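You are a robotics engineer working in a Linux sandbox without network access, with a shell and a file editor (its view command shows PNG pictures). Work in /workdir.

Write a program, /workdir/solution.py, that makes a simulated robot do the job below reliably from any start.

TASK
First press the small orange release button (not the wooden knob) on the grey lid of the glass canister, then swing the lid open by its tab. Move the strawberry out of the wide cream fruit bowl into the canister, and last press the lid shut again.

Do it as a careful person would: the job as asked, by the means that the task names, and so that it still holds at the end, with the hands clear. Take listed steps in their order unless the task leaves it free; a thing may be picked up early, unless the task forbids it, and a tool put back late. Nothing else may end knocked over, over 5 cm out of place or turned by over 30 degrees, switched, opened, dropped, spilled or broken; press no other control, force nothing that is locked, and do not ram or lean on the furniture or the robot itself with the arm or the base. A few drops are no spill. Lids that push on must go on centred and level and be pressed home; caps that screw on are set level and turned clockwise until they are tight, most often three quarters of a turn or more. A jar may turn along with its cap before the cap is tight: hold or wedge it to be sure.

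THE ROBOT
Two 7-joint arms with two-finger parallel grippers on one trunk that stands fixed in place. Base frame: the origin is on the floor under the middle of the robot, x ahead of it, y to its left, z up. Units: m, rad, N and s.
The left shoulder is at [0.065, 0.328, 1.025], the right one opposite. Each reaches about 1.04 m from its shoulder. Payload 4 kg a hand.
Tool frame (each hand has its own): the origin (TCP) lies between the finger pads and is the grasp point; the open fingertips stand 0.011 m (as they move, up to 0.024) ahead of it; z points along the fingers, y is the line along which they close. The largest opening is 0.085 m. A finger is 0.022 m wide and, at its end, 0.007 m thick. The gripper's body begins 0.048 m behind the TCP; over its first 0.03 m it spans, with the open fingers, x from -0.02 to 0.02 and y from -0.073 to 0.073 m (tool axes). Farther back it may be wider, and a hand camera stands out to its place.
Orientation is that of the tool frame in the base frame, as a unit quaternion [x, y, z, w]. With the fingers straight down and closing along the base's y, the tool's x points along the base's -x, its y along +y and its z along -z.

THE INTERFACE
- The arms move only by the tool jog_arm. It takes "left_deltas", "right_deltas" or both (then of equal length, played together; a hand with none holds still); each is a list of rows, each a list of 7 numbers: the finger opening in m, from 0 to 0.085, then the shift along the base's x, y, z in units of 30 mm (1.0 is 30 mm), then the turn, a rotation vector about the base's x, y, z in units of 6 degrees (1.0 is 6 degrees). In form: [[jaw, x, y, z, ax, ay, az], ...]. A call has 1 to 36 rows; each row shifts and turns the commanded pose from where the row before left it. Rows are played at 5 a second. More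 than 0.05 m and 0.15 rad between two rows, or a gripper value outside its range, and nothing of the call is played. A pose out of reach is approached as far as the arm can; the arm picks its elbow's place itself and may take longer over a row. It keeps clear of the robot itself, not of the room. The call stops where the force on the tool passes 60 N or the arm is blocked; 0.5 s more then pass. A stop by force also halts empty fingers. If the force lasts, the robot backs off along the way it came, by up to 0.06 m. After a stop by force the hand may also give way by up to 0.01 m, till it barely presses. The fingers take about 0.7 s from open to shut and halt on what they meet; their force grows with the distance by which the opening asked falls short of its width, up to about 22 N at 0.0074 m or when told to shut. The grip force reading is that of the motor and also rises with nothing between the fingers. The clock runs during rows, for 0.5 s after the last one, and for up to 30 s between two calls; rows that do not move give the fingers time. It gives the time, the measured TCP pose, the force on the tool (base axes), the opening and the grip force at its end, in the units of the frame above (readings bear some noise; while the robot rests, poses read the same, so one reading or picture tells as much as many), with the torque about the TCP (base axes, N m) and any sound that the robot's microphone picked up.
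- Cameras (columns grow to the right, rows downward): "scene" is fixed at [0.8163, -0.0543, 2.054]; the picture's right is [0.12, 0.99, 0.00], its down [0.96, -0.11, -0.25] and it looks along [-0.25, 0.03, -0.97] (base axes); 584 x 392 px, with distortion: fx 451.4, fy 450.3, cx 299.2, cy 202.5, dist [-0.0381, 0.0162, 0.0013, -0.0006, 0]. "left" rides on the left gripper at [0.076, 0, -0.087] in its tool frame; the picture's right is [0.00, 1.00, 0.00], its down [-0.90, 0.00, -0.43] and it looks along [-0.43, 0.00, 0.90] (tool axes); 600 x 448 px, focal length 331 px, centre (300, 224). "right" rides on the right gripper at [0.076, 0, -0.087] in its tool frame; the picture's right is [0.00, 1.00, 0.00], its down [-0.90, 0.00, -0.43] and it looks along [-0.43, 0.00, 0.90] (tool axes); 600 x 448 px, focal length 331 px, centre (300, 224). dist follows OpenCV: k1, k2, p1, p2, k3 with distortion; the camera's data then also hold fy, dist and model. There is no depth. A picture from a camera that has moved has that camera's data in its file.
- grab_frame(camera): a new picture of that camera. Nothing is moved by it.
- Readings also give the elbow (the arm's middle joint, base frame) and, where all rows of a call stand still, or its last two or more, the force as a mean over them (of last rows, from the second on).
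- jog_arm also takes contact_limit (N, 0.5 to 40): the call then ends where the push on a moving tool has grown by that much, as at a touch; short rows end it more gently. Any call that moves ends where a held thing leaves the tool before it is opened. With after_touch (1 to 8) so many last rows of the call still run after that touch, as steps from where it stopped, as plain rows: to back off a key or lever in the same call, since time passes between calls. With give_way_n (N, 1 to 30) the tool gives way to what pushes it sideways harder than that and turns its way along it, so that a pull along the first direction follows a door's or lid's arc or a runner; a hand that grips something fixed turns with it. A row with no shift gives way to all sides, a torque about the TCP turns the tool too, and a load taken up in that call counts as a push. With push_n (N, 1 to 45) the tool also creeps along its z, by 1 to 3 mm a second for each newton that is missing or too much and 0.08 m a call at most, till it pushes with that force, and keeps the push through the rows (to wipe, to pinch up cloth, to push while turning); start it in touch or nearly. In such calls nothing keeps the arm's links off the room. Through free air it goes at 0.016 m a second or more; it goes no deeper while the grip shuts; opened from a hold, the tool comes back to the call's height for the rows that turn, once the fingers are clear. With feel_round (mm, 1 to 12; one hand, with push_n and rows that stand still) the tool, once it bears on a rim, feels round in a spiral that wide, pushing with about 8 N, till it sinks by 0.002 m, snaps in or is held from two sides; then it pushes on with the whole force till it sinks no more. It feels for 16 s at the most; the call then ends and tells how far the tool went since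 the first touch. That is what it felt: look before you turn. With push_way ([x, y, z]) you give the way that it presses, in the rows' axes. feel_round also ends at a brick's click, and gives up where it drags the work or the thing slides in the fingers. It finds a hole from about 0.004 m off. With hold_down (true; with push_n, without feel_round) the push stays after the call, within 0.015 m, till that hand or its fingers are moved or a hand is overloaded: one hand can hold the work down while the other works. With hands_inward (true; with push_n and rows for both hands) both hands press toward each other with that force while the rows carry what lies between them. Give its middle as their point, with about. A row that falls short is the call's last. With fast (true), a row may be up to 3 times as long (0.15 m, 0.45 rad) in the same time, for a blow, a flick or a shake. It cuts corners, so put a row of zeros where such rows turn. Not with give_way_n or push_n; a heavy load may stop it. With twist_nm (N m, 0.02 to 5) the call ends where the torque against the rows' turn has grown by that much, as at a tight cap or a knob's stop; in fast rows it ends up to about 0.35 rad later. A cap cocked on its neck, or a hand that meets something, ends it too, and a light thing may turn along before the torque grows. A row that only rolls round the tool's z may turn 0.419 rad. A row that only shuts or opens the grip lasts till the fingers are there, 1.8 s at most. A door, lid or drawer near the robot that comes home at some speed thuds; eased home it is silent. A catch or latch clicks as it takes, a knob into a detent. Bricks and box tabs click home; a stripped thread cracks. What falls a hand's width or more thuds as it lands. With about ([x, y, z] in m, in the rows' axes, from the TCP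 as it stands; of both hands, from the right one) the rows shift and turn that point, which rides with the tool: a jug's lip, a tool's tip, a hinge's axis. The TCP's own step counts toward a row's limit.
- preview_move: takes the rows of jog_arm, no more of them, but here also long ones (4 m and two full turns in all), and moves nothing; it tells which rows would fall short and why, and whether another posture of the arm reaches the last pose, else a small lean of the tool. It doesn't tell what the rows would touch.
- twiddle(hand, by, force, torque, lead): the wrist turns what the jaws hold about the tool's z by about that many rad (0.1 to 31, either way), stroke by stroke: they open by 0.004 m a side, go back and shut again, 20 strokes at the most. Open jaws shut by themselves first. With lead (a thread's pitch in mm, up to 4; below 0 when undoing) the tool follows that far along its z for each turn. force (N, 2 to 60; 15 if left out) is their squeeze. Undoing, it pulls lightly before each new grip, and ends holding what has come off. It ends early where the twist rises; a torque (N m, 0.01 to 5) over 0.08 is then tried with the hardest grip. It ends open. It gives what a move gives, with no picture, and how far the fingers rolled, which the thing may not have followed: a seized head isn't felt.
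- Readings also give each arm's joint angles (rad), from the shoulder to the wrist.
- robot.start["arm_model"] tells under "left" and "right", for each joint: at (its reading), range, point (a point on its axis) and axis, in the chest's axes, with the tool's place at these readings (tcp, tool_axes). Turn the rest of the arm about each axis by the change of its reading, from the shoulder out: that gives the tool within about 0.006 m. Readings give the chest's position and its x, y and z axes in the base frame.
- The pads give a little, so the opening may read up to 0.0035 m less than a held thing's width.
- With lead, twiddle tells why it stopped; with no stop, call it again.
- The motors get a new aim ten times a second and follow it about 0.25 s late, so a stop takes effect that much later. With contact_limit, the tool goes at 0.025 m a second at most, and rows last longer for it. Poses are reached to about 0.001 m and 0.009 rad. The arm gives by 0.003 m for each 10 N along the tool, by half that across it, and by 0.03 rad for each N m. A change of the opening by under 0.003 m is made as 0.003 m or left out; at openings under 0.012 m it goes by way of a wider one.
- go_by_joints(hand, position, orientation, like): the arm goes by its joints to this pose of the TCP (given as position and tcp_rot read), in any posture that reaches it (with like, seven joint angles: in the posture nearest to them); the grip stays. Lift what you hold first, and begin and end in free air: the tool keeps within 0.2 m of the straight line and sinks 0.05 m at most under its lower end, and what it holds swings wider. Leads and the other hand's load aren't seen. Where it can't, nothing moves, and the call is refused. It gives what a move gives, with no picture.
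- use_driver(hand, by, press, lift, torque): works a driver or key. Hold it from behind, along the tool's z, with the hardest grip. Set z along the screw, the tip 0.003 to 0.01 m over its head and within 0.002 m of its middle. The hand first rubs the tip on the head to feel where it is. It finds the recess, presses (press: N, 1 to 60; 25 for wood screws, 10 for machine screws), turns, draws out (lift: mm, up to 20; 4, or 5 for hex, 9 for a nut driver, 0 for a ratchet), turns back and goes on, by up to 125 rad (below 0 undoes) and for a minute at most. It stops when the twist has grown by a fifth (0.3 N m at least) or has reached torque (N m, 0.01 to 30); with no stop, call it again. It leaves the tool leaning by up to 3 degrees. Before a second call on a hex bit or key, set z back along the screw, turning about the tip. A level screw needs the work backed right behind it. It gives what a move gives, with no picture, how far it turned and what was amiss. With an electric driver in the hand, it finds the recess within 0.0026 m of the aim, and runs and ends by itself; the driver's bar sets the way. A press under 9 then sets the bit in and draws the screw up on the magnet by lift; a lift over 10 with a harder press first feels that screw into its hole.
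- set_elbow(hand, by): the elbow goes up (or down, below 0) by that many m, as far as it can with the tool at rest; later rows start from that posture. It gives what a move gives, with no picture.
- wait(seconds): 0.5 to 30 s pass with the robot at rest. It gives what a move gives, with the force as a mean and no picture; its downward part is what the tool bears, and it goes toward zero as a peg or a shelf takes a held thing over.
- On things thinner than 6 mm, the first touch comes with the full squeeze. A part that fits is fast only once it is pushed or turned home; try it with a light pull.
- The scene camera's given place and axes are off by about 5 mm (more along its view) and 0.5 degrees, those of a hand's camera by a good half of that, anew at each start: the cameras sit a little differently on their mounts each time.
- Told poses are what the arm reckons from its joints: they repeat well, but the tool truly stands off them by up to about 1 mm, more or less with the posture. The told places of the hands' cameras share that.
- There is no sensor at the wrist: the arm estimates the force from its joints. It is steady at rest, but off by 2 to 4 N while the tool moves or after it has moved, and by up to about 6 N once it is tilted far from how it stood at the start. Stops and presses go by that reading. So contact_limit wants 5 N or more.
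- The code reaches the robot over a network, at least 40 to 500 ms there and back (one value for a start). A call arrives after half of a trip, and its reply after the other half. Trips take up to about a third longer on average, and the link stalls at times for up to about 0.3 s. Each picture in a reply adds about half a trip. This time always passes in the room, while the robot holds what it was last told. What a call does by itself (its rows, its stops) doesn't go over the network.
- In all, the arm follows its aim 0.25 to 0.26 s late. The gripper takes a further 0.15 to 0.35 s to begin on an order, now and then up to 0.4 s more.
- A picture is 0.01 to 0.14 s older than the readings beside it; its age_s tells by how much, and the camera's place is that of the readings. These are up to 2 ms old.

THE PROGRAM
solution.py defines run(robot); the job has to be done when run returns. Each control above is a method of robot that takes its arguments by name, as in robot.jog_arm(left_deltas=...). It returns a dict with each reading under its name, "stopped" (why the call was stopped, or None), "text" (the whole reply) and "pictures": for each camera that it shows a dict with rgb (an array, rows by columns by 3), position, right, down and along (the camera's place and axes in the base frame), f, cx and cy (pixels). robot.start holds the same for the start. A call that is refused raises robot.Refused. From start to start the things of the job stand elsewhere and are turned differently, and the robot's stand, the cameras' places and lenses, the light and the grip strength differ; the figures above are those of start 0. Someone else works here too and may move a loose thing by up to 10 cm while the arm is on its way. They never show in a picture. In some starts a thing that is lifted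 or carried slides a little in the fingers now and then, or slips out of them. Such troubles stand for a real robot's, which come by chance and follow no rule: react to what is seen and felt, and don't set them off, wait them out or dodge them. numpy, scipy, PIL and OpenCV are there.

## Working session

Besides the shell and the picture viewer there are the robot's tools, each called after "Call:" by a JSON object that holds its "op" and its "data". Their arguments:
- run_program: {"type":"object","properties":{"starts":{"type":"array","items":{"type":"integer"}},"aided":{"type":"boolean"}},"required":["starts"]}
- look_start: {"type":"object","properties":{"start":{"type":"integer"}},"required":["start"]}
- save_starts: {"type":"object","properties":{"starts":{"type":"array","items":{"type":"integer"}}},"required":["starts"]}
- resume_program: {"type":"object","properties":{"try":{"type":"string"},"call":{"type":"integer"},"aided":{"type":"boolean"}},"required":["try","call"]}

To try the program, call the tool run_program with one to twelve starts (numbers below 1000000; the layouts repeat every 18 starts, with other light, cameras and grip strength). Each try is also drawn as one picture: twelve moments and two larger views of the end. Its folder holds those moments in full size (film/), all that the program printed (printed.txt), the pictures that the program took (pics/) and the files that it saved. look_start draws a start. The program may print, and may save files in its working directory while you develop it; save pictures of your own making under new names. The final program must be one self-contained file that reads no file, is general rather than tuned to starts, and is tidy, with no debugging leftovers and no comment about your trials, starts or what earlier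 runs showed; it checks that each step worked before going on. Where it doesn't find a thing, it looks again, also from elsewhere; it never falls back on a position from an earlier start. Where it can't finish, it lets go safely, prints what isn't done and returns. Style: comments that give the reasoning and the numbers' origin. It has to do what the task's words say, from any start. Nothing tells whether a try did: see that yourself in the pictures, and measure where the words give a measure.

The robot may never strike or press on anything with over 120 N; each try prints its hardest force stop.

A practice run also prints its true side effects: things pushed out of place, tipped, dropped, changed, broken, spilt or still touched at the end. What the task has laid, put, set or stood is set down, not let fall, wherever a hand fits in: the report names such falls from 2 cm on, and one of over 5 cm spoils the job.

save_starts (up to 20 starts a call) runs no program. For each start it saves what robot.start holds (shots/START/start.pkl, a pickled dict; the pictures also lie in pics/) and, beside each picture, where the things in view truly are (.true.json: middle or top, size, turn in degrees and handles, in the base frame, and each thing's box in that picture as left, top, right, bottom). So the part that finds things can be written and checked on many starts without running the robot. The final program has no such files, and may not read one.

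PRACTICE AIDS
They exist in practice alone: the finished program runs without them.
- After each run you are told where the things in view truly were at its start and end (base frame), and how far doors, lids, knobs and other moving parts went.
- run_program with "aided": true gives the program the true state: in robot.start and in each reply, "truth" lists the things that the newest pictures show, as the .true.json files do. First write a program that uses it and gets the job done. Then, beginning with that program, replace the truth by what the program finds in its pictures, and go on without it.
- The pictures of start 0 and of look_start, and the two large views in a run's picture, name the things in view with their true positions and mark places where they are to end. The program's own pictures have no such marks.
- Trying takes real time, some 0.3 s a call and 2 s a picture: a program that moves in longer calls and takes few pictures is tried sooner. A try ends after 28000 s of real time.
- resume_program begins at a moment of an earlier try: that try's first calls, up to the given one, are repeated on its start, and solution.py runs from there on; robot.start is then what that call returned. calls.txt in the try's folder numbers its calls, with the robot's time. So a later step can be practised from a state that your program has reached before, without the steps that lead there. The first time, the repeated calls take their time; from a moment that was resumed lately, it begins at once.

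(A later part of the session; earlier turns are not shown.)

```bash
cd /workdir; for s in 307 311 312; do echo == $s; grep -E "^(grip|in |TROUBLE|MOVED|   R|  S berry)" runs/024_start$s/log.txt | sed -E 's/\[ ?0\.[0-9]+ +-?0\.[0-9]+ +1\.05[0-9]*\] \[[^]]*\] bowl \[[^]]*\]//; s/ERR \[[^]]*\] \S+ \S+//' | cut -c1-170; done; echo; grep -H -E "^(grip)" runs/024_start3{03,04,05,06,08,09,10,13,14}/log.txt | cut -c15-
```

```text
== 307
   R right jog_arm 79.2 None ['heard: click']
  S berry 34  berry [0.835 0.148 0.929]  berry [ 0.7 -2.4 -6.9]
  S berry 37  berry [0.834 0.149 0.929]  berry [ 0.  -0.6 -6.9]
  S berry 40  berry [0.834 0.149 0.929]  berry [ 0.3 -0.6 -6.9]
grip 0.027000000000000003 0.0252 22.7 [-1.2  0.5  1.5]
   R left jog_arm 181.6 stopped in row 3 (left hand): the held thing left the tool; the commanded pose is now the measured one ['stopped in row 3 (left hand): the held th
in hand [(array([  1.468, -20.159]), array([15.014, 17.448]))] 0.0272 0.0
TROUBLE the strawberry did not come up with the fingers
  S berry 47  berry [0.832 0.149 0.929]  berry [-0.  -1.2 -6.9]
  S berry 50  berry [0.832 0.149 0.929]  berry [-0.2 -1.1 -6.9]
  S berry 53  berry [0.832 0.149 0.929]  berry [ 0.3 -0.8 -6.9]
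grip 0.027000000000000003 0.0272 0.0 [-0.8  0.8  0.7]
grip 0.026200000000000005 0.0264 0.1 [-0.9  0.9  0.7]
grip 0.025400000000000006 0.026 1.2 [-0.9  0.9  0.7]
in hand [(array([ 1.661, -0.65 ]), array([26.944, 26.127]))] 0.026 0.9
in hand [(array([1.82 , 0.478]), array([27.36 , 28.993]))] 0.026 0.8
in [ 0.4 -0.4  2.2] 0.026 1.2
in hand [(array([-11.854, -51.364]), array([15.885, 14.663]))] 0.0316 0.2
  S berry 68  berry [0.532 0.012 0.929]  berry [-2.5 -2.2  0.1]
   R right jog_arm 316.6 None ['heard: click']
== 311
   R right jog_arm 59.0 None ['heard: click']
  S berry 34  berry [ 0.872 -0.05   0.93 ]  berry [ 2.  -1.2 -6.5]
  S berry 37  berry [ 0.871 -0.049  0.93 ]  berry [ 0.8 -0.3 -6.5]
  S berry 40  berry [ 0.871 -0.049  0.93 ]  berry [ 0.7 -0.2 -6.5]
grip 0.027586981791484985 0.0285 0.6 [-0.5 -0.5  1.1]
   R right jog_arm 163.0 stopped in row 2 (right hand): the held thing left the tool; the commanded pose is now the measured one ['stopped in row 2 (right hand): the held
grip 0.026786981791484987 0.0273 0.0 [-0.6 -0.3  1. ]
grip 0.025986981791484988 0.0264 0.0 [-0.6 -0.4  1.1]
grip 0.02518698179148499 0.0251 0.1 [-0.6 -0.3  1.1]
in hand [(array([  1.3  , -17.308]), array([14.437, 17.324]))] 0.0251 0.1
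TROUBLE the strawberry did not come up with the fingers
  S berry 47  berry [ 0.872 -0.052  0.93 ]  berry [ 1.5 -2.  -6.5]
  S berry 50  berry [ 0.95  -0.086  0.93 ]  berry [-0.2  0.3 -6.5]
MOVED [ 77.351 -33.752   0.   ]
  S berry 53  berry [ 0.949 -0.086  0.93 ]  berry [-1.   0.3 -6.5]
  S berry 56  berry [ 0.949 -0.086  0.93 ]  berry [-1.  -0.1 -6.5]
grip 0.027000000000000003 0.0273 0.1 [ 0.3 -0.8  1.1]
grip 0.026200000000000005 0.026 0.0 [ 0.3 -0.8  1.1]
grip 0.025400000000000006 0.0251 0.0 [ 0.3 -0.8  1.1]
in hand [(array([ -0.632, -11.496]), array([15.242, 17.714]))] 0.0251 0.0
TROUBLE the strawberry did not come up with the fingers
  S berry 63  berry [ 0.952 -0.089  0.93 ]  berry [ 2.9 -2.9 -6.5]
  S berry 66  berry [ 0.948 -0.088  0.93 ]  berry [-0.9 -1.6 -6.5]
  S berry 69  berry [ 0.948 -0.088  0.93 ]  berry [-0.9 -1.6 -6.5]
grip 0.027000000000000003 0.0273 0.0 [-0.9 -0.3  1.8]
grip 0.026200000000000005 0.0264 0.0 [-0.8 -0.2  1.9]
grip 0.025400000000000006 0.0251 0.2 [-0.9 -0.3  1.8]
in hand [(array([ 0.052, -9.506]), array([14.84 , 17.726]))] 0.0251 0.0
TROUBLE the strawberry did not come up with the fingers
  S berry 76  berry [ 0.953 -0.091  0.93 ]  berry [ 3.6 -5.  -6.5]
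  S berry 79  berry [ 0.947 -0.087  0.93 ]  berry [-2.3 -0.9 -6.5]
  S berry 82  berry [ 0.947 -0.087  0.93 ]  berry [-2.3 -0.6 -6.5]
grip 0.027000000000000003 0.0273 0.0 [-1.5  0.9  1.6]
grip 0.026200000000000005 0.0264 0.0 [-1.4  0.9  1.7]
grip 0.025400000000000006 0.0251 0.0 [-1.5  0.9  1.7]
in hand [(array([ -0.421, -10.597]), array([15.645, 17.704]))] 0.0251 0.1
TROUBLE the strawberry did not come up with the fingers
  S berry 89  berry [ 0.957 -0.094  0.93 ]  berry [ 8.2 -7.6 -6.5]
  S berry 92  berry [ 0.948 -0.086  0.93 ]  berry [-0.8  0.2 -6.5]
  S berry 95  berry [ 0.948 -0.086  0.93 ]  berry [-0.5 -0.1 -6.5]
grip 0.027000000000000003 0.0273 0.1 [ 0.  -0.4  0.4]
grip 0.026200000000000005 0.026 0.1 [ 0.  -0.3  0.4]
grip 0.025400000000000006 0.0251 1.1 [ 0.1 -0.2  0.4]
in hand [(array([-0.573,  0.493]), array([25.511, 27.98 ]))] 0.0251 1.0
in hand [(array([0.623, 1.913]), array([26.373, 27.197]))] 0.0251 0.9
in [-1.6  1.  -0.3] 0.0251 0.8
in hand [(array([  7.922, -36.772]), array([13.946, 14.356]))] 0.0325 0.0
  S berry 110  berry [0.666 0.09  0.93 ]  berry [-1.9 -3.1  1.5]
   R right jog_arm 424.8 None ['heard: click']
== 312
   R left jog_arm 91.4 None ['heard: click']
  S berry 34  berry [0.701 0.134 0.93 ]  berry [-0.4 -0.7 -6.3]
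  S berry 37  berry [0.701 0.135 0.93 ]  berry [ 0.4  0.1 -6.3]
  S berry 40  berry [0.716 0.191 0.93 ]  berry [ 0.2  2.  -6.3]
MOVED [15.631 56.706  0.   ]
  S berry 43  berry [0.717 0.189 0.93 ]  berry [ 0.6 -0.3 -6.3]
  S berry 46  berry [0.716 0.189 0.93 ]  berry [ 0.   0.5 -6.3]
grip 0.027000000000000003 0.0259 18.3 [-1.3 -0.9  1.2]
   R left jog_arm 246.6 stopped in row 2 (left hand): the held thing left the tool; the commanded pose is now the measured one ['stopped in row 2 (left hand): the held th
in hand [(array([ -0.756, -29.693]), array([15.67, 18.08]))] 0.0269 0.0
TROUBLE the strawberry did not come up with the fingers
  S berry 53  berry [0.717 0.192 0.93 ]  berry [ 1.   3.4 -6.3]
  S berry 56  berry [0.716 0.189 0.93 ]  berry [ 0.4  0.1 -6.3]
  S berry 59  berry [0.717 0.189 0.93 ]  berry [ 0.6  0.5 -6.3]
grip 0.027000000000000003 0.0273 0.1 [ 0.3 -0.8 -0.8]
grip 0.026200000000000005 0.0269 1.4 [ 0.4 -0.7 -0.8]
in hand [(array([-0.235,  0.756]), array([27.803, 29.415]))] 0.0269 1.2
in hand [(array([-0.92 ,  1.337]), array([28.233, 29.039]))] 0.0269 1.1
in [-2.  -0.2  1.1] 0.0269 0.9
in hand [(array([ -7.635, -26.333]), array([14.062, 13.66 ]))] 0.0315 0.1
  S berry 74  berry [ 0.59  -0.052  0.93 ]  berry [ 0.1 -3.6  0.7]
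   R left jog_arm 417.8 None ['heard: click']

303/log.txt:grip 0.027000000000000003 0.0281 1.5 [-3.8 -0.9  3.5]
304/log.txt:grip 0.027000000000000003 0.0276 1.5 [ 0.9  0.9 -1.3]
305/log.txt:grip 0.027000000000000003 0.0275 1.9 [ 0.7 -0.2  2.4]
306/log.txt:grip 0.027387861513389358 0.0281 1.5 [3.3 0.3 1.6]
308/log.txt:grip 0.027000000000000003 0.0276 2.1 [ 0.5 -2.8  1.5]
309/log.txt:grip 0.027000000000000003 0.0277 1.8 [ 0.9  2.9 -0.5]
310/log.txt:grip 0.027041945548122295 0.0279 2.0 [-0.7  1.3 -2.3]
313/log.txt:grip 0.027000000000000003 0.0276 2.4 [-2.6  1.1 -0.2]
314/log.txt:grip 0.02722639855244447 0.028 2.3 [-0.8 -0.4  3.9]
```

```bash
cd /workdir; grep -n -E " (17[0-9]|18[0-3])\.[0-9] s" runs/024_start307/calls.txt; grep -n -E " (15[0-9]|16[0-5])\.[0-9] s" runs/024_start311/calls.txt;  grep -n -E " (23[5-9]|24[0-8])\.[0-9] s" runs/024_start312/calls.txt
```

```text
104:104 170.7 s go_by_joints
105:105 172.1 s jog_arm
106:106 172.1 s grab_frame
107:107 172.3 s grab_frame
108:108 172.4 s grab_frame
109:109 174.7 s jog_arm
110:110 174.8 s grab_frame
111:111 175.0 s grab_frame
112:112 175.1 s grab_frame
113:113 177.6 s jog_arm
114:114 179.2 s jog_arm
115:115 180.4 s jog_arm
116:116 181.6 s jog_arm
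117:117 183.4 s jog_arm
118:118 183.5 s grab_frame
94:94 150.6 s jog_arm
95:95 150.8 s grab_frame
96:96 151.0 s grab_frame
97:97 151.2 s grab_frame
98:98 153.5 s jog_arm
99:99 153.6 s grab_frame
100:100 153.8 s grab_frame
101:101 154.1 s grab_frame
102:102 156.5 s jog_arm
103:103 157.9 s jog_arm
104:104 159.4 s jog_arm
105:105 160.9 s jog_arm
106:106 163.0 s jog_arm
107:107 164.1 s jog_arm
108:108 165.3 s jog_arm
122:122 235.0 s grab_frame
123:123 235.6 s grab_frame
124:124 238.4 s jog_arm
125:125 238.8 s grab_frame
126:126 239.2 s grab_frame
127:127 239.7 s grab_frame
128:128 242.5 s jog_arm
129:129 244.2 s jog_arm
130:130 245.6 s jog_arm
131:131 246.6 s jog_arm
```

```bash
cd /workdir && ls && wc -l src/*.py && cat src/a_base.py src/e_arm.py
```

```text
__pycache__
dev
pics
runs
shots
solution.py
src
start0
   54 src/a_base.py
  135 src/b_chain.py
   96 src/c_world.py
  371 src/d_eyes.py
   93 src/e_arm.py
  252 src/f_plan.py
  325 src/g_job.py
 1326 total
import copy
from contextlib import contextmanager, suppress
from types import SimpleNamespace

import cv2
import numpy as np
from scipy import ndimage, optimize
from scipy.spatial.transform import Rotation

UP = np.array([0.0, 0.0, 1.0])
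EX, EY, EZ = np.eye(3)
rad = np.radians


class Trouble(Exception):
    """A step did not work out; the message says what was seen or felt."""


class Slip(Trouble):
    """The berry lost touch with a finger. Only a picture tells whether it fell or merely slid a little."""


class Blocked(Trouble):
    """The arm stayed too far behind its aim."""


def unit(v):
    v = np.asarray(v, float)
    return v / np.linalg.norm(v, axis=-1, keepdims=True)


def turn(axis, angle):
    """Rotation matrices about one axis, for one angle or an array of them."""
    k = np.cross(np.eye(3), axis)
    a = np.asarray(angle, float)[..., None, None]
    return np.eye(3) + np.sin(a) * k + (1 - np.cos(a)) * (k @ k)


def apply(rot, v):
    return (rot @ np.asarray(v, float)[..., None])[..., 0]


def flip(rot):
    return np.swapaxes(rot, -1, -2)


def grid(*axes):
    """All combinations of the given values, as one flat array per axis."""
    return [a.ravel() for a in np.meshgrid(*axes, indexing="ij")]


def leaning(heading, lean, roll=0.0):
    """Tool axes: fingers leaning from straight down toward a heading; at roll 0 the camera is on top."""
    return turn(EZ, heading) @ turn(EY, -np.asarray(lean)) @ np.diag([1.0, -1.0, -1.0]) @ turn(EZ, roll)
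OPEN, SHUT = 0.085, 0.0


class Arm:
    """One arm: its latest readings and the calls that move it."""

    def __init__(self, robot, side):
        self.robot, self.side = robot, side
        self.chain = Chain(robot.start, side)
        self.other = None
        self.jaw = OPEN
        self.clicks = 0
        self.goal, self.shunned = None, []  # the posture last headed for, and those that led to trouble
        self.read(robot.start)

    def read(self, reply):
        self.position = np.array(reply[self.side + "_position"])
        self.axes = Rotation.from_quat(reply[self.side + "_tcp_rot"]).as_matrix()
        self.q = np.array(reply[self.side + "_joint angles"])
        self.force = np.array(reply[self.side + "_wrist_force"])
        self.opening = reply[self.side + "_gripper_width"]
        self.squeeze = reply[self.side + "_finger_force"]

    def call(self, method, **arguments):
        try:
            reply = getattr(self.robot, method)(**arguments)
        except self.robot.Refused as refusal:
            raise Trouble(f"the {self.side} arm refused a move: {refusal}")
        self.read(reply)
        self.other.read(reply)
        self.clicks += any("heard" in line and "click" in line for line in reply["text"].splitlines())
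        log_reply(self.side, method, reply)
        why = reply["stopped"]
        if why:
            kind = Slip if "left the tool" in why else Blocked if "blocked" in why else Trouble
            raise kind(f"the {self.side} arm was {why}")

    def balls(self, q=None):
        """Balls round the whole arm, as it stands or in the postures q."""
        q = self.q if q is None else q
        hand = place(hand_hull(self.jaw), *self.chain.forward(q)[:2])
        return np.concatenate([hand, self.chain.link_balls(q)], -2)

    def jog(self, rows, **options):
        self.call("jog_arm", **{self.side + "_deltas": rows}, **options)

    def rows(self, positions, axes, step):
        """Jog rows from the first pose through the others, at most step metres and 0.1 rad each."""
        rows = []
        for k in range(1, len(positions)):
            shift = positions[k] - positions[k - 1]
            twist = Rotation.from_matrix(axes[k] @ axes[k - 1].T).as_rotvec()
            n = int(max(np.linalg.norm(shift) / step, np.linalg.norm(twist) / 0.1)) + 1
            rows += [[self.jaw] + (shift / 0.03 / n).tolist() + (twist / rad(6) / n).tolist()] * n
        return rows

    def trace(self, positions, axes, step=0.012):
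        """Move along poses; the first is the one that was last asked of the arm."""
        rows = self.rows(positions, axes, step)
        for first in range(0, len(rows), 36):
            self.jog(rows[first:first + 36])

    def move(self, position, axes=None, step=0.012):
        """Straight move of an unloaded hand, which therefore stands where it was last asked to."""
        axes = self.axes if axes is None else axes
        for _ in range(3):
            with suppress(Slip):  # the hand must not be left halfway, in the bowl or in the glass
                self.trace([self.position, position], [self.axes, axes], step)
                break
        if np.linalg.norm(self.position - position) > 0.006:
            raise Trouble(f"the {self.side} hand fell short of its aim")

    def shift(self, by, step=0.012):
        self.trace([np.zeros(3), by], [self.axes] * 2, step)

    def grip(self, opening):
        if opening != self.jaw:
            self.jaw = opening
            with suppress(Slip):
                self.jog([[opening, 0, 0, 0, 0, 0, 0]] * 2)

    def push_down(self, force, rows, hold=False):
        """Press straight down for some rows (0.2 s each); with hold the push stays afterwards."""
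        still = [[self.jaw, 0, 0, 0, 0, 0, 0]] * rows
        try:
            self.jog(still, push_n=force, push_way=[0, 0, -1], hold_down=hold)
        except Blocked:  # that ends the push; under a lighter one the arm gives less
            self.jog(still, push_n=0.7 * force, push_way=[0, 0, -1], hold_down=hold)

    def hop(self, q):
        position, axes = self.chain.forward(q)[:2]
        self.call("go_by_joints", hand=self.side, position=position.tolist(),
                  orientation=Rotation.from_matrix(axes).as_quat().tolist(), like=q.tolist())
```

```bash
cd /workdir && cat src/g_job.py
```

```text
SAME_PLACE = 0.015  # a plan is shifted along with its thing up to this far, and made anew beyond
SHUT_SPOTS = [(0.048, 0.0, LID_TOP), (0.042, -0.02, LID_TOP)]  # over the catch, yet inside the glass's foot
ON_CATCH = rad(2.6)  # an unlatched lid rests on its catch at this angle; pictures tell angles to about half a degree
OPEN_ENOUGH = rad(88)  # from here on the lid stays up by itself
MOTOR_SHARE = 0.45  # the grip's motor shows this much of what bears on a finger, by the arm's own force reading
TRIES = 5


class Job:
    def __init__(self, robot):
        self.world = World()
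        self.arms = Arm(robot, "left"), Arm(robot, "right")
        self.arms[0].other, self.arms[1].other = self.arms[::-1]
        self.eyes = Eyes(robot, self.arms, self.world)
        self.carrier = None  # the arm that has the berry

    # ---- getting about

    def travel(self, arm, goal):
        """Short hops keep the arm on the straight joint runs that were checked."""
        arm.goal = goal
        for via in plan_route(self.world, arm, goal):
            hops = int(np.abs(via - arm.q).max() / 0.6) + 1
            for q in np.linspace(arm.q, via, hops + 1)[1:]:
                arm.hop(q)

    def watch(self, arm, avoid=NOTHING, **wishes):
        plan = plan_view(self.world, arm, self.world.middle, np.vstack([avoid, arm.other.balls()]), **wishes)
        self.travel(arm, cheapest([plan], "a view of the canister").q[0])
        arm.grip(OPEN)

    def stand_back(self):
        """The nearer hand goes first, since it may be in the other's way; one with the berry stays over the counter."""
        for arm in sorted(self.arms, key=lambda arm: np.linalg.norm(arm.position - self.world.middle)):
            if arm is not self.carrier:
                self.watch(arm)

    def go(self, plan, opening):
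        """To a plan's first pose, while the other hand keeps out of the way with its camera on the canister."""
        arm, other = plan.arm, plan.arm.other
        busy = arm.balls(plan.q).reshape(-1, 4)
        x, y, z = (self.world.middle - other.position) @ other.axes
        if np.hypot(x, y) > 0.06 or z < 0.15 or ball_gap(other.balls(), busy) < ARM_GAP:
            self.watch(other, busy)
        self.travel(arm, plan.q[0])
        arm.grip(opening)

    def close_in(self, plan, look, stages):
        """Look again from the first poses of a plan. False, with the hand backed off, if the thing has moved."""
        origin = anchor = plan.anchor()
        for stage in range(stages):
            if stage:
                plan.arm.move(plan.position[stage])
            try:
                look()
            except Trouble:
                plan.arm.move(plan.position[0])
                raise
            drift, anchor = plan.anchor() - anchor, plan.anchor()
            if np.linalg.norm(anchor - origin) > SAME_PLACE:
                log('MOVED', 1000 * (anchor - origin))
                plan.arm.move(plan.position[0])
                return False
            plan.position = plan.position + drift
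        return True

    def approach(self, planner, opening, look, stages=2):
        for _ in range(TRIES):
            plan = planner()
            self.go(plan, opening)
            if self.close_in(plan, look, stages):
                return plan
        raise Trouble("what the hand was after kept moving")

    def either_arm(self, planner, what, *arguments):
        return lambda: cheapest([planner(self.world, arm, *arguments) for arm in self.arms], what)

    # ---- touching the lid

    @contextmanager
    def touching(self, plan):
        """Come down to the spot that the fingertips hover over; whatever happens, they leave it afterwards."""
        try:
            plan.arm.move(plan.position[-1] + 0.004 * UP, step=0.006)
            yield
        finally:
            log('press', 'off', 1000 * (plan.arm.position - plan.position[-1]) @ self.world.lid()[1], 'F', plan.arm.force)
            # The arm gives by about 1 mm a newton, so it rises by that much before its place is read again.
            plan.arm.shift((0.008 + 0.001 * abs(plan.arm.force[2])) * UP)
            plan.arm.move(plan.position[0] + 0.015 * UP, step=0.02)

    def press_till_click(self, spots, what, forces):
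        """Press with each force in turn, long enough for air to stream in; True once a click is heard."""
        plan = self.approach(self.either_arm(plan_press, what, spots), SHUT, self.eyes.look_at_canister)
        clicks = plan.arm.clicks
        with self.touching(plan):
            for force in forces:
                plan.arm.push_down(force, 30)
                if plan.arm.clicks > clicks:
                    return True
        return False

    @contextmanager
    def forking(self, plan):
        """Take the tab between the fingers; whatever happens, they leave it afterwards."""
        def pose(back):
            position, axes = fork_poses(self.world, plan.fork, [self.world.angle])
            return position[0] - back * axes[0][:, 2], axes[0]

        try:
            plan.arm.move(*pose(0.045))
            plan.arm.move(*pose(0.0), step=0.008)
            plan.arm.grip(FORK_NARROW)
            yield
        finally:
            plan.arm.grip(FORK_WIDE)
            plan.arm.move(*pose(STANDOFF))

    def swing(self, plan, end, step):
        angles = np.linspace(self.world.angle, end, int(abs(end - self.world.angle) / step) + 2)
        plan.arm.trace(*fork_poses(self.world, plan.fork, angles))
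        self.world.angle = end

    def lift_tab(self, plan):
        """Raise the tab degree by degree till the catch lets go, which makes no sound.

        A tab that is well up under little load is free. Latched, it gets as high only by tipping the held canister,
        and that takes over 10 N.
        """
        arm = plan.arm
        start, height, at_rest = self.world.angle, arm.position[2], arm.force[2]
        for degrees in range(1, 17):
            self.swing(plan, start + rad(degrees), rad(2))
            rise = arm.position[2] - height - arm.opening / 2 + LID_PARTS["tab"][1][2]
            load = (at_rest - arm.force[2] + arm.squeeze / MOTOR_SHARE) / 2  # both readings are rough
            log('lift', degrees, 'rise', round(1000 * rise, 1), 'load', round(load, 1), 'Fz', round(at_rest - arm.force[2], 1), 'sq', arm.squeeze, 'w', arm.opening, 'hold', arm.other.force)
            if rise > 0.009 and load < 8.5:
                return
            if rise > 0.013 or load > 25:
                break
        self.swing(plan, start, rad(1))
        raise Trouble("the catch did not let go")

    def unlatch(self, force):
        """One hand holds the canister down while the other lifts the lid out of its catch and lays it on it."""
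        for _ in range(TRIES):
            pair = plan_unlatch(self.world, self.arms)
            self.go(pair.fork, FORK_WIDE)
            pair.hold.arm.grip(SHUT)
            self.travel(pair.hold.arm, pair.hold.q[0])
            if self.close_in(pair.hold, self.eyes.look_at_canister, 2):
                break
        else:
            raise Trouble("the canister kept moving")
        with self.forking(pair.fork):
            with self.touching(pair.hold):
                pair.hold.arm.push_down(force, 15, hold=True)
                self.lift_tab(pair.fork)
            self.swing(pair.fork, ON_CATCH, rad(1))
        self.eyes.look_at_canister()

    def swing_lid(self, end):
        plan = self.approach(self.either_arm(plan_fork, "the tab", end), FORK_WIDE, self.eyes.look_at_canister, 1)
        with self.forking(plan):
            self.swing(plan, max(end, rad(12)), rad(3))
            if end < self.world.angle:
                self.swing(plan, end, rad(1))  # eased down on its catch
        self.eyes.look_at_canister()

    # ---- handling the berry

    def plan_carry(self):
        picks = []
        for arm in self.arms:
            pick = plan_pick(self.world, arm)
            drop = pick and plan_drop(self.world, arm)
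            if drop:
                pick.cost += drop.cost / 3
                picks.append(pick)
        return cheapest(picks, "the strawberry")

    def holds_berry(self):
        if self.carrier and not self.eyes.berry_in_hand(self.carrier):
            self.carrier = None
        return self.carrier is not None

    def squeeze_berry(self, arm):
        """Soft food dents from 7 N on, and the berry gives about 3 N for each mm.

        So the fingers stop 2 mm into it, and go on by 0.8 mm at a time only while the motor feels under 2 N.
        """
        width = np.clip(self.world.berry_width, BERRY_WIDTH, BERRY_HEIGHT)  # on its side it is wider than upright
        for opening in np.arange(width - 0.002, BERRY_WIDTH - 0.004, -0.0008):
            arm.grip(opening + 0.004)  # the fingers make no step under 3 mm
            arm.grip(opening)
            log('grip', arm.jaw, arm.opening, arm.squeeze, arm.force)
            if arm.squeeze > 2 * MOTOR_SHARE:
                break

    def pick_berry(self):
        plan = self.pick = self.approach(self.plan_carry, BERRY_WIDE, self.eyes.look_at_berry)
        try:
            plan.arm.move(plan.position[-1], step=0.006)
            self.carrier = plan.arm
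            self.squeeze_berry(plan.arm)
        finally:
            plan.arm.move(plan.position[0], step=0.01)
        if not self.holds_berry():
            raise Trouble("the strawberry did not come up with the fingers")

    def set_down(self, plan):
        """Along a plan to its end, let go of the berry there, and come back."""
        arm = plan.arm
        try:
            arm.move(plan.position[-1], step=0.005)
            log('in', arm.force, arm.opening, arm.squeeze)
            arm.grip(max(arm.jaw + 0.005, BERRY_WIDTH + 0.003))
        finally:
            arm.move(plan.position[0], step=0.01)
        if self.holds_berry():
            raise Trouble("the strawberry did not leave the fingers")

    # ---- the steps; tries counts the earlier attempts at a step

    def survey(self, tries):
        """The scene camera shows roughly where things are; then the hands look closely, each in three poses."""
        if tries and self.world.centre is None:
            for arm in self.arms:  # higher up and turned inward, the hands' cameras see more of the room
                arm.move(arm.position + 0.06 * UP, turn(EZ, -0.2 * arm.chain.outward) @ arm.axes)
        views = self.eyes.shoot()
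        self.eyes.discover_canister(views)
        self.eyes.report('discover')
        for roll, back in ((rad(60), 0.3), (rad(-60), 0.18), (0.0, 0.18)):
            for arm in self.arms:
                self.watch(arm, best_roll=roll * arm.chain.outward, best_back=back)
            views += self.eyes.shoot(CAMERAS if roll == 0 else CAMERAS[1:])
        self.eyes.calibrate(views)
        self.eyes.find_berry(views)
        self.eyes.find_bowl(views)
        self.eyes.report('survey')

    def press_button(self, tries):
        if not self.press_till_click([BUTTON_TOP], "the button", (16, 24, 32)):
            raise Trouble("the button did not click")

    def open_lid(self, tries):
        if self.world.angle < ON_CATCH / 2:
            self.unlatch(min(38 + 7 * tries, 45))
            if self.world.angle < ON_CATCH / 2:
                raise Trouble("the lid is still latched")
        if self.world.angle < OPEN_ENOUGH:
            self.swing_lid(WIDE_OPEN)
            if self.world.angle < OPEN_ENOUGH:
                raise Trouble("the lid is not wide open")

    def move_berry(self, tries):
        if not self.carrier:
            self.eyes.look_at_berry()
            if self.world.in_glass(self.world.berry):
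                return
            self.open_lid(tries)
            self.pick_berry()
        arm = self.carrier
        self.eyes.look_at_canister()
        # The posture changes little with the berry in the fingers, or the wrist would swing it high.
        plan = self.approach(lambda: cheapest([plan_drop(self.world, arm, sloth=0.8)], "the canister's mouth"), arm.jaw,
                             self.eyes.look_at_canister)
        if not self.holds_berry():
            arm.move(plan.position[0])
            raise Trouble("the strawberry is no longer between the fingers")
        self.set_down(plan)
        self.eyes.look_at_berry()
        if not self.world.in_glass(self.world.berry):
            raise Trouble("the strawberry is not in the canister")

    def shut_lid(self, tries):
        self.eyes.look_at_canister()
        if self.world.angle > 2 * ON_CATCH:
            self.swing_lid(ON_CATCH)
            if self.world.angle > 2 * ON_CATCH:
                raise Trouble("the lid is not down")
        clicked = self.press_till_click(SHUT_SPOTS, "the lid", (20, 30, 42))
        self.eyes.look_at_canister()
        if self.world.angle > (ON_CATCH if clicked else ON_CATCH / 3):
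            raise Trouble("the lid is not latched")

    def attempt(self, step):
        """After trouble both hands look anew from other places, and the step goes on from what they see."""
        for tries in range(TRIES):
            try:
                if tries and self.world.bowl is not None:
                    self.holds_berry()
                    self.stand_back()
                    self.eyes.look_at_canister()
                step(tries)
                return True
            except Trouble as trouble:
                print(f"Trouble: {trouble}.")
                log('TROUBLE', trouble)
                for arm in self.arms:
                    arm.shunned += [] if arm.goal is None else [arm.goal]
        return False

    def finish(self):
        """A berry that is still held goes back where it was taken; then the hands clear away."""
        try:
            if self.carrier:
                self.go(self.pick, self.carrier.jaw)
                self.set_down(self.pick)
            if self.world.centre is not None:
                self.stand_back()
        except Trouble as trouble:
            print(f"The hands stay where they are: {trouble}.")


def run(robot):
    job = Job(robot)
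    steps = [(job.survey, "find the things"), (job.press_button, "press the release button"),
             (job.open_lid, "open the lid"), (job.move_berry, "put the strawberry into the canister"),
             (job.shut_lid, "press the lid shut")]
    while steps and job.attempt(steps[0][0]):
        log('DONE', steps[0][1])
        steps.pop(0)
    job.finish()
    print("Not done: " + ", ".join(name for _, name in steps) + "." if steps else "Done.")
```

```bash
cd /workdir && cat src/c_world.py src/f_plan.py
```

```text
# The things' own sizes, measured in close pictures. The lid's frame has its origin in the middle of the lid,
# x toward the tab and z up out of its top. A part is (middle, half sizes, round or not).
LID_PARTS = {
    "disc": ((0, 0, 0), (0.0627, 0.0627, 0.0093), True),
    "tab": ((0.072, 0, 0.0012), (0.0133, 0.0144, 0.0028), False),
    "hinge": ((-0.062, 0, -0.011), (0.0058, 0.0146, 0.0146), False),
    "display": ((0.035, -0.010, 0.0098), (0.0085, 0.024, 0.0003), False),
    "button": ((0.025, 0.033, 0.0127), (0.0078, 0.0078, 0.0017), True),
    "collar": ((-0.015, 0, 0.015), (0.016, 0.016, 0.006), True),
    "rod": ((-0.015, 0, 0.038), (0.007, 0.007, 0.017), True),
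    "knob": ((-0.015, 0, 0.0613), (0.0209, 0.0209, 0.005), True),
}
HINGE = np.array([-0.067, 0.0, -0.002])
LID_TOP, LID_STOP = 0.009, rad(100)
BUTTON_TOP = np.array([0.025, 0.033, 0.014])
GLASS_RADIUS, GLASS_RIM, GLASS_FOOT = 0.057, -0.011, -0.141  # mid wall; heights from the lid's middle
GLASS = ((0, 0, -0.075), (0.06, 0.06, 0.0615), True)
BOTTOM = 0.006  # thickness of the bottoms of the glass and of the bowl
BOWL_WALL = np.array([[0.100, 0.002], [0.152, 0.062]])  # (radius, height) of the wall's foot and rim
RIM_HEIGHT = 0.065
BERRY_WIDTH, BERRY_HEIGHT = 0.029, 0.033
BERRY_WAIST = 0.011  # it is a cone that is widest this far above its foot; its place is that of this waist
BERRY_IN_HAND = np.array([-0.0055, 0.0, 0.0185])  # 5.5 mm inside both edges of a leaning pad's lowest corner


def part_distance(points, part):
    middle, half, is_round = part
    x, y, z = np.moveaxis(np.abs(points - middle), -1, 0)
    out = [np.hypot(x, y) - half[0], z - half[2]] if is_round else [x - half[0], y - half[1], z - half[2]]
    return np.sqrt(sum(np.maximum(d, 0) ** 2 for d in out)) + np.minimum(np.max(out, 0), 0)


def wall_distance(points, centre, wall):
    """Distance to the line between two (radius, height) pairs, turned about an upright axis."""
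    d = points - centre
    d = np.stack([np.hypot(d[..., 0], d[..., 1]), d[..., 2]], -1) - wall[0]
    run = wall[1] - wall[0]
    return np.linalg.norm(d - np.clip(d @ run / (run @ run), 0, 1)[..., None] * run, axis=-1)


def lid_frame(centre, yaw, angle):
    """Origin and axes of the lid, swung open by angle on a canister whose shut lid has its middle at centre."""
    body, swing = turn(EZ, yaw), turn(-EY, angle)
    return centre + apply(body, HINGE - swing @ HINGE), body @ swing


class World:
    """What the pictures have told so far."""

    def __init__(self):
        self.centre, self.yaw, self.angle = None, 0.0, 0.0
        self.bowl = None  # x, y of its middle
        self.berry, self.berry_width = None, BERRY_WIDTH

    @property
    def state(self):
        return np.array([*self.centre, self.yaw, self.angle])

    @state.setter
    def state(self, state):
        self.centre, self.yaw, self.angle = state[:3], state[3], state[4]

    @property
    def counter(self):
        return self.centre[2] + GLASS_FOOT

    @property
    def middle(self):
        """Where to look so as to see both the glass's mouth and the lid."""
        return (self.centre + self.lid()[0]) / 2 + 0.02 * UP

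    def in_glass(self, point):
        return np.linalg.norm(point[:2] - self.centre[:2]) < GLASS_RADIUS

    def floor(self, point):
        """Height of what a thing at this place lies on: the counter, or the bottom of the glass or the bowl."""
        in_bowl = self.bowl is None or np.linalg.norm(point[:2] - self.bowl) < BOWL_WALL[0, 0]
        return self.counter + BOTTOM * (in_bowl or self.in_glass(point))

    def lid(self, angle=None):
        return lid_frame(self.centre, self.yaw, self.angle if angle is None else angle)

    def gap(self, balls, angle=None, touch=()):
        """Least gap of each set of balls to the things; the fingers' ends may meet those named in touch."""
        points = balls[..., :3]
        origin, axes = self.lid(angle)
        local = (points - origin[..., None, :]) @ axes
        gaps = {name: part_distance(local, part) for name, part in LID_PARTS.items() if name != "display"}
        glass = np.array([[GLASS_RADIUS, GLASS_FOOT], [GLASS_RADIUS, GLASS_RIM - 0.002]])
        gaps["glass"] = wall_distance(points, self.centre, glass) - 0.002
        gaps["counter"] = points[..., 2] - self.counter - BOTTOM
        if self.bowl is not None:
            gaps["bowl"] = wall_distance(points, np.append(self.bowl, self.counter), BOWL_WALL) - BOTTOM
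        for name in touch:
            gaps[name][..., :FINGER_BALLS] = 1.0
        return (np.min(list(gaps.values()), 0) - balls[..., 3]).min(-1)
ARM_GAP = 0.02  # kept between the two arms
FREE_GAP = 0.025  # kept to the things on long moves: the postures are followed to about 0.03 rad
JOINT_GAP = 0.12  # kept to the joints' limits, since jogs fall short near them
HOVER = 0.012  # a fingertip stops this far above its spot before it presses
NOTHING = np.zeros((0, 4))
STANDOFF = 0.065  # a last look is taken this far from a touch: the hand's camera then sees the whole lid


def lacking(value, wanted):
    return np.maximum(wanted - value, 0)


def gap_cost(gap, need):
    """Cost of passing near things: forbidden under need, and 1 for each 5 mm short of need + 10 mm."""
    return np.where(gap < need, np.inf, lacking(gap, need + 0.01) / 0.005)


def self_gap(arm, q, avoid):
    """Least gap from the arm in these postures to the shoulders' columns and to the balls in avoid."""
    balls = arm.balls(q)
    return np.minimum(ball_gap(balls, np.vstack([avoid, arm.other.chain.column])),
                      ball_gap(balls[..., :len(hand_hull(OPEN)), :], arm.chain.column))


def best_plan(world, arm, position, axes, cost, avoid=NOTHING, sloth=0.15):
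    """The cheapest of N ways through K tool poses that this arm can follow, or None.

    A way is tried with several elbow places and both bends of the wrist. Postures near a joint's limit or far
    from the present one (sloth for each rad) cost extra, and so do those that led to trouble before. avoid holds
    balls of the other arm.
    """
    chain = arm.chain
    way, swivel, wrist = grid(np.flatnonzero(np.isfinite(cost)), (-0.4, 0.0, 0.4, 0.8), (1, -1))
    q, miss = chain.inverse(position[way, 0], axes[way, 0], swivel, wrist)
    total = cost[way] + 0.4 * np.abs(swivel - 0.2) + sloth * np.linalg.norm(q - arm.q, axis=-1)
    for shunned in arm.shunned:
        total += 3 * lacking(np.linalg.norm(q - shunned, axis=-1), 1.0)
    usable = np.flatnonzero((miss < 0.002) & (chain.margin(q) > JOINT_GAP))
    usable = usable[np.argsort(total[usable])][:3000]
    way = way[usable]
    postures, miss = chain.follow(q[usable], position[way], axes[way])
    margin = chain.margin(postures).min(-1)
    total = total[usable] + 4 * lacking(margin, 0.5) + 4 * lacking(np.abs(postures[..., 5]).min(-1), 0.25)
    total[(miss > 0.002) | (margin < JOINT_GAP)] = np.inf
    for i in np.argsort(total)[:np.isfinite(total).sum()]:
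        if world.gap(chain.link_balls(postures[i])).min() > FREE_GAP and self_gap(arm, postures[i], avoid).min() > ARM_GAP:
            return SimpleNamespace(arm=arm, way=way[i], q=postures[i], cost=total[i],
                                   position=position[way[i]], axes=axes[way[i]])
    return None


def cheapest(plans, what):
    plans = [plan for plan in plans if plan]
    if not plans:
        raise Trouble(f"no arm can get at {what}")
    return min(plans, key=lambda plan: plan.cost)


def hand_gap(world, opening, position, axes, angle=None, touch=()):
    return world.gap(place(hand_shape(opening), position, axes), angle, touch)


def in_reach(arm, point, axes, on_tool):
    """Those tool axes (a sample of 2500 at most) with which the arm can bring a spot on the tool to a point."""
    miss = arm.chain.inverse(point - apply(axes, on_tool), axes, np.zeros(len(axes)), 1)[1]
    return np.random.default_rng(0).permutation(axes[miss < 0.002])[:2500]


def plan_view(world, arm, target, avoid, best_roll=0.0, best_back=0.18):
    """A pose from which the hand's camera sees target, above the fingers, obliquely and from 0.25 to 0.5 m."""
    heading, lean, roll, back = grid(rad(np.arange(-180, 180, 15)), rad([25, 40, 55, 70]),
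                                     rad([-60, -30, 0, 30, 60]), (0.18, 0.23, 0.3, 0.4))
    axes = leaning(heading, lean, roll)
    position = target - back[:, None] * axes[..., 2]
    cost = gap_cost(hand_gap(world, OPEN, position, axes), 0.05) + 2 * np.abs(lean - rad(48))
    cost += (0.5 + 2 * abs(best_roll)) * np.abs(roll - best_roll) + 8 * np.abs(back - best_back)
    # Each arm keeps to its own side, so that the two views differ and the arms leave each other room.
    cost += 5 * lacking(-arm.chain.outward * np.sin(heading), 0.6)
    cost += gap_cost(ball_gap(place(hand_hull(OPEN), position, axes), avoid) / 5, ARM_GAP / 5)
    return best_plan(world, arm, position[:, None], axes[:, None], cost, avoid)


def plan_press(world, arm, spots, avoid=NOTHING, swing=0.0):
    """Shut fingertips come down on one of these spots of the lid, the earlier the better.

    The rest of the hand stays clear of the knob, also when the lid swings up under it.
    """
    spot, heading, lean, roll = grid(np.arange(len(spots)), rad(np.arange(-180, 180, 15)), rad([15, 30, 40, 50, 60, 68]),
                                     rad([-60, -25, 0, 25, 60]))
    axes = leaning(heading, lean, roll)
    # The shut fingers end in a face of 22 x 14 mm, of which the lowest edge or corner does the pressing.
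    edge = -np.array([0.011, 0.007, 0.0]) * np.tanh(6 * axes[:, 2]) + tip_reach(SHUT) * EZ
    origin, lid = world.lid()
    at = origin + np.array(spots)[spot] @ lid.T - apply(axes, edge)
    position = np.stack([at + HOVER * UP - STANDOFF * axes[..., 2], at + HOVER * UP, at], 1)
    touch = ("disc", "hinge", "button")
    gap = np.min([hand_gap(world, SHUT, at, axes, world.angle + swing, touch)]
                 + [hand_gap(world, SHUT, position[:, 1] - back * axes[..., 2], axes, None, touch)
                    for back in (0.0, 0.025, 0.05)], 0)
    cost = gap_cost(gap, 0.003) + 1.5 * np.abs(roll) + 1.5 * np.abs(lean - rad(30)) + 4 * lacking(rad(55), lean) + 0.5 * (spot > 0)
    if len(avoid):
        cost += gap_cost(ball_gap(place(hand_hull(SHUT), at, axes), avoid) / 3, ARM_GAP / 3)
    plan = best_plan(world, arm, position, np.stack([axes] * 3, 1), cost, avoid)
    if plan:
        plan.anchor = lambda: world.lid()[0] + world.lid()[1] @ spots[spot[plan.way]]
    return plan


# The light canister would tip before its catch lets go, so one hand holds it down while the other lifts the tab.
# It presses near the hinge, where it hardly hinders the lid, and leaves before the knob swings round to it.
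HOLD_SPOTS = [(-0.053, 0.0, LID_TOP), (-0.052, 0.01, LID_TOP), (-0.052, -0.01, LID_TOP)]
HELD_SWING = rad(8)

# The tab is 7 mm thick. The fingers go round it wide apart and then hold it loosely, so that it can slide
# between them and a small error in the hinge's place does not drag the light canister about.
FORK_WIDE, FORK_NARROW = 0.032, 0.014
WIDE_OPEN = LID_STOP - rad(3)


def fork_poses(world, fork, angles):
    """Tool poses that keep the fork (position and axes in the lid's frame) on the tab at these lid angles."""
    origin, lid = world.lid(np.asarray(angles))
    return origin + apply(lid, fork[0][..., None, :]), lid @ fork[1][..., None, :, :]


def plan_fork(world, arm, end):
    """One finger above the tab and one below, all the way from the lid's present angle to end."""
    slant, side = grid(rad(np.arange(0, 181, 10)), (1, -1))  # the fingers point along y at 0, at the hinge at 90
    along = np.stack([-np.sin(slant), np.cos(slant), 0 * slant], -1)
    closing = side[:, None] * EZ
    axes = np.stack([np.cross(closing, along), closing, along], -1)
    # The pads' nearest corner stays 6 mm off the lid's edge, and their ends reach across the tab.
    tip = np.stack([0.068 + 0.011 * np.abs(np.cos(slant)), 0.016 * np.cos(slant) ** 3, 0 * slant], -1)
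    local = tip - tip_reach(FORK_NARROW) * along
    angles = np.linspace(world.angle, end, 9)
    position, turned = fork_poses(world, (local, axes), angles)
    gap = [hand_gap(world, FORK_NARROW, position, turned, angles, ("tab", "disc", "glass")).min(-1)]
    for k in (0, -1):
        gap += [hand_gap(world, FORK_WIDE, position[:, k] - back * turned[:, k, :, 2], turned[:, k], angles[k],
                         ("tab", "disc", "glass")) for back in np.linspace(0, STANDOFF, 5)]
    away = position - STANDOFF * turned[..., 2]
    position = np.concatenate([away[:, :1], position, away[:, -1:]], 1)
    turned = np.concatenate([turned[:, :1], turned, turned[:, -1:]], 1)
    plan = best_plan(world, arm, position, turned, gap_cost(np.min(gap, 0), 0.004))
    if plan:
        plan.fork = local[plan.way], axes[plan.way]
        plan.anchor = lambda: fork_poses(world, plan.fork, [world.angle])[0][0]
    return plan


BERRY_WIDE = 0.052  # room for the berry's length, the error of its place and a few mm more


def plan_pick(world, arm):
    """The pads close level on the berry's sides, with the hand as upright as the reach allows."""
    heading, lean, roll = grid(rad(np.arange(-180, 180, 6)), rad(np.arange(5, 64, 1.5)), rad([-20, -10, 0, 10, 20]))
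    axes = in_reach(arm, world.berry, leaning(heading, lean, roll), BERRY_IN_HAND)
    at = world.berry - apply(axes, BERRY_IN_HAND)
    # The pads' lowest corner, 5 mm under its ball, stays 3 mm above what the berry lies on.
    lowest = place(hand_shape(BERRY_WIDTH), at, axes)[:, :FINGER_BALLS, 2].min(-1) - 0.005
    raised = lacking(lowest, world.berry[2] - BERRY_WAIST + 0.003)
    at = at + raised[:, None] * UP
    back = unit(UP - axes[..., 2])
    position = np.stack([at + 1.2 * STANDOFF * back, at + 0.03 * back, at], 1)
    gap = hand_gap(world, BERRY_WIDE, position, axes[:, None], None, ("counter",)).min(-1)
    # At the very end of its reach the hand can only just clear the heavy bowl's rim; if need be it may brush it.
    cost = gap_cost(gap, -0.006) + 300 * lacking(gap, 0.008)
    cost += 2 * np.arccos(-axes[:, 2, 2]) + 10 * np.abs(axes[:, 2, 1]) + 200 * raised
    plan = best_plan(world, arm, position, np.stack([axes] * 3, 1), cost)
    if plan:
        plan.anchor = lambda: world.berry.copy()
    return plan


def plan_drop(world, arm, sloth=0.0):
    """The hand goes as deep into the open glass as it fits: its knuckles are wider than the mouth."""
    heading, lean, roll = grid(rad(np.arange(-180, 180, 15)), rad([2, 7, 13, 20, 27, 35, 45]),
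                               rad(np.arange(-90, 91, 22.5)))
    mouth = world.centre + GLASS_RIM * UP
    axes = in_reach(arm, mouth, leaning(heading, lean, roll), np.zeros(3))
    depths = np.arange(-0.06, 0.05, 0.004)  # of the TCP, along the fingers, from the middle of the mouth
    path = mouth + depths[:, None] * axes[:, None, :, 2]
    gaps = np.stack([hand_gap(world, BERRY_WIDTH + 0.001, path[:, k], axes) for k in range(len(depths))], 1)
    gaps = np.minimum.accumulate(gaps, axis=1)
    last = np.maximum((gaps > 0.003).sum(1) - 1, 0)
    at = path[np.arange(len(path)), last]
    fall = (at + apply(axes, BERRY_IN_HAND))[:, 2] - BERRY_WAIST - world.counter - BOTTOM
    cost = np.where(depths[last] > 0, fall / 0.004, np.inf) + gap_cost(gaps[:, 5], 0.012)
    plan = best_plan(world, arm, np.stack([path[:, 0], path[:, 7], at], 1), np.stack([axes] * 3, 1), cost, sloth=sloth)
    if plan:
        plan.anchor = lambda: world.centre.copy()
    return plan


def plan_unlatch(world, arms):
    """Plans for the hand that lifts the tab off its catch and for the one that holds the canister down."""
    pairs = []
    for arm in arms:
        fork = plan_fork(world, arm, HELD_SWING)
        busy = fork and arm.balls(fork.q[[0, 1, -2]]).reshape(-1, 4)
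        hold = fork and plan_press(world, arm.other, HOLD_SPOTS, busy, HELD_SWING)
        if hold:
            # Crossed arms are stretched far and give much, which lets the canister tip.
            crossed = arm.chain.outward * (hold.position[0, 1] - fork.position[0, 1]) > 0
            pairs.append(SimpleNamespace(fork=fork, hold=hold, cost=fork.cost + hold.cost + 2.5 * crossed))
    return cheapest(pairs, "the tab while the other holds the canister")


def plan_route(world, arm, goal):
    """Postures that lead to goal in straight runs of the joints, clear of the things and of the robot."""
    chain, other = arm.chain, arm.other.balls()

    def room(q):
        hand = place(hand_shape(arm.jaw), *chain.forward(q)[:2])
        x, y, z = np.moveaxis(hand[..., :3], -1, 0)
        # The hand stays ahead of the trunk and near the robot, where the room is known to be free.
        inside = np.min([x - 0.15, 0.75 - np.abs(y), 1.8 - z], 0).min(-1)
        return np.min([world.gap(hand), world.gap(chain.link_balls(q)), self_gap(arm, q, other), inside], 0)

    ends = room(np.array([arm.q, goal]))

    def need(q):
        # Close to its ends a way may have as little room as they have themselves.
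        near = [gap - 0.003 + 0.05 * np.abs(q - end).max(-1) for gap, end in zip(ends, (arm.q, goal))]
        return np.minimum(np.min(near, 0), FREE_GAP)

    def free(a, b):
        q = np.linspace(a, b, int(np.abs(b - a).max() / 0.04) + 2)
        return (room(q) > need(q)).all()

    def length(a, b):
        # The tool's own way counts most (0.1 m as 1 rad), which keeps a carried berry low over the counter.
        return np.linalg.norm(b - a, axis=-1) + 10 * np.linalg.norm(chain.forward(b)[0] - chain.forward(a)[0], axis=-1)

    if free(arm.q, goal):
        return [goal]
    random = np.random.default_rng(0)
    leaving, arriving = [], []
    for spread in (0.15, 0.3, 0.5, 0.8):
        vias = arm.q + random.random((600, 1)) * (goal - arm.q) + random.normal(0, spread, (600, 7))
        vias = vias[(chain.margin(vias) > JOINT_GAP) & (room(vias) > 2 * FREE_GAP)]
        for via in vias[np.argsort(length(arm.q, vias) + length(vias, goal))][:100]:
            out, on = free(arm.q, via), free(via, goal)
            if out and on:
                return [via, goal]
            leaving += [via] * int(out)
            arriving += [via] * int(on)
    for first in leaving[:15]:
        for second in arriving[:15]:
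            if free(first, second):
                return [first, second, goal]
    raise Trouble(f"the {arm.side} arm has no free way")
```

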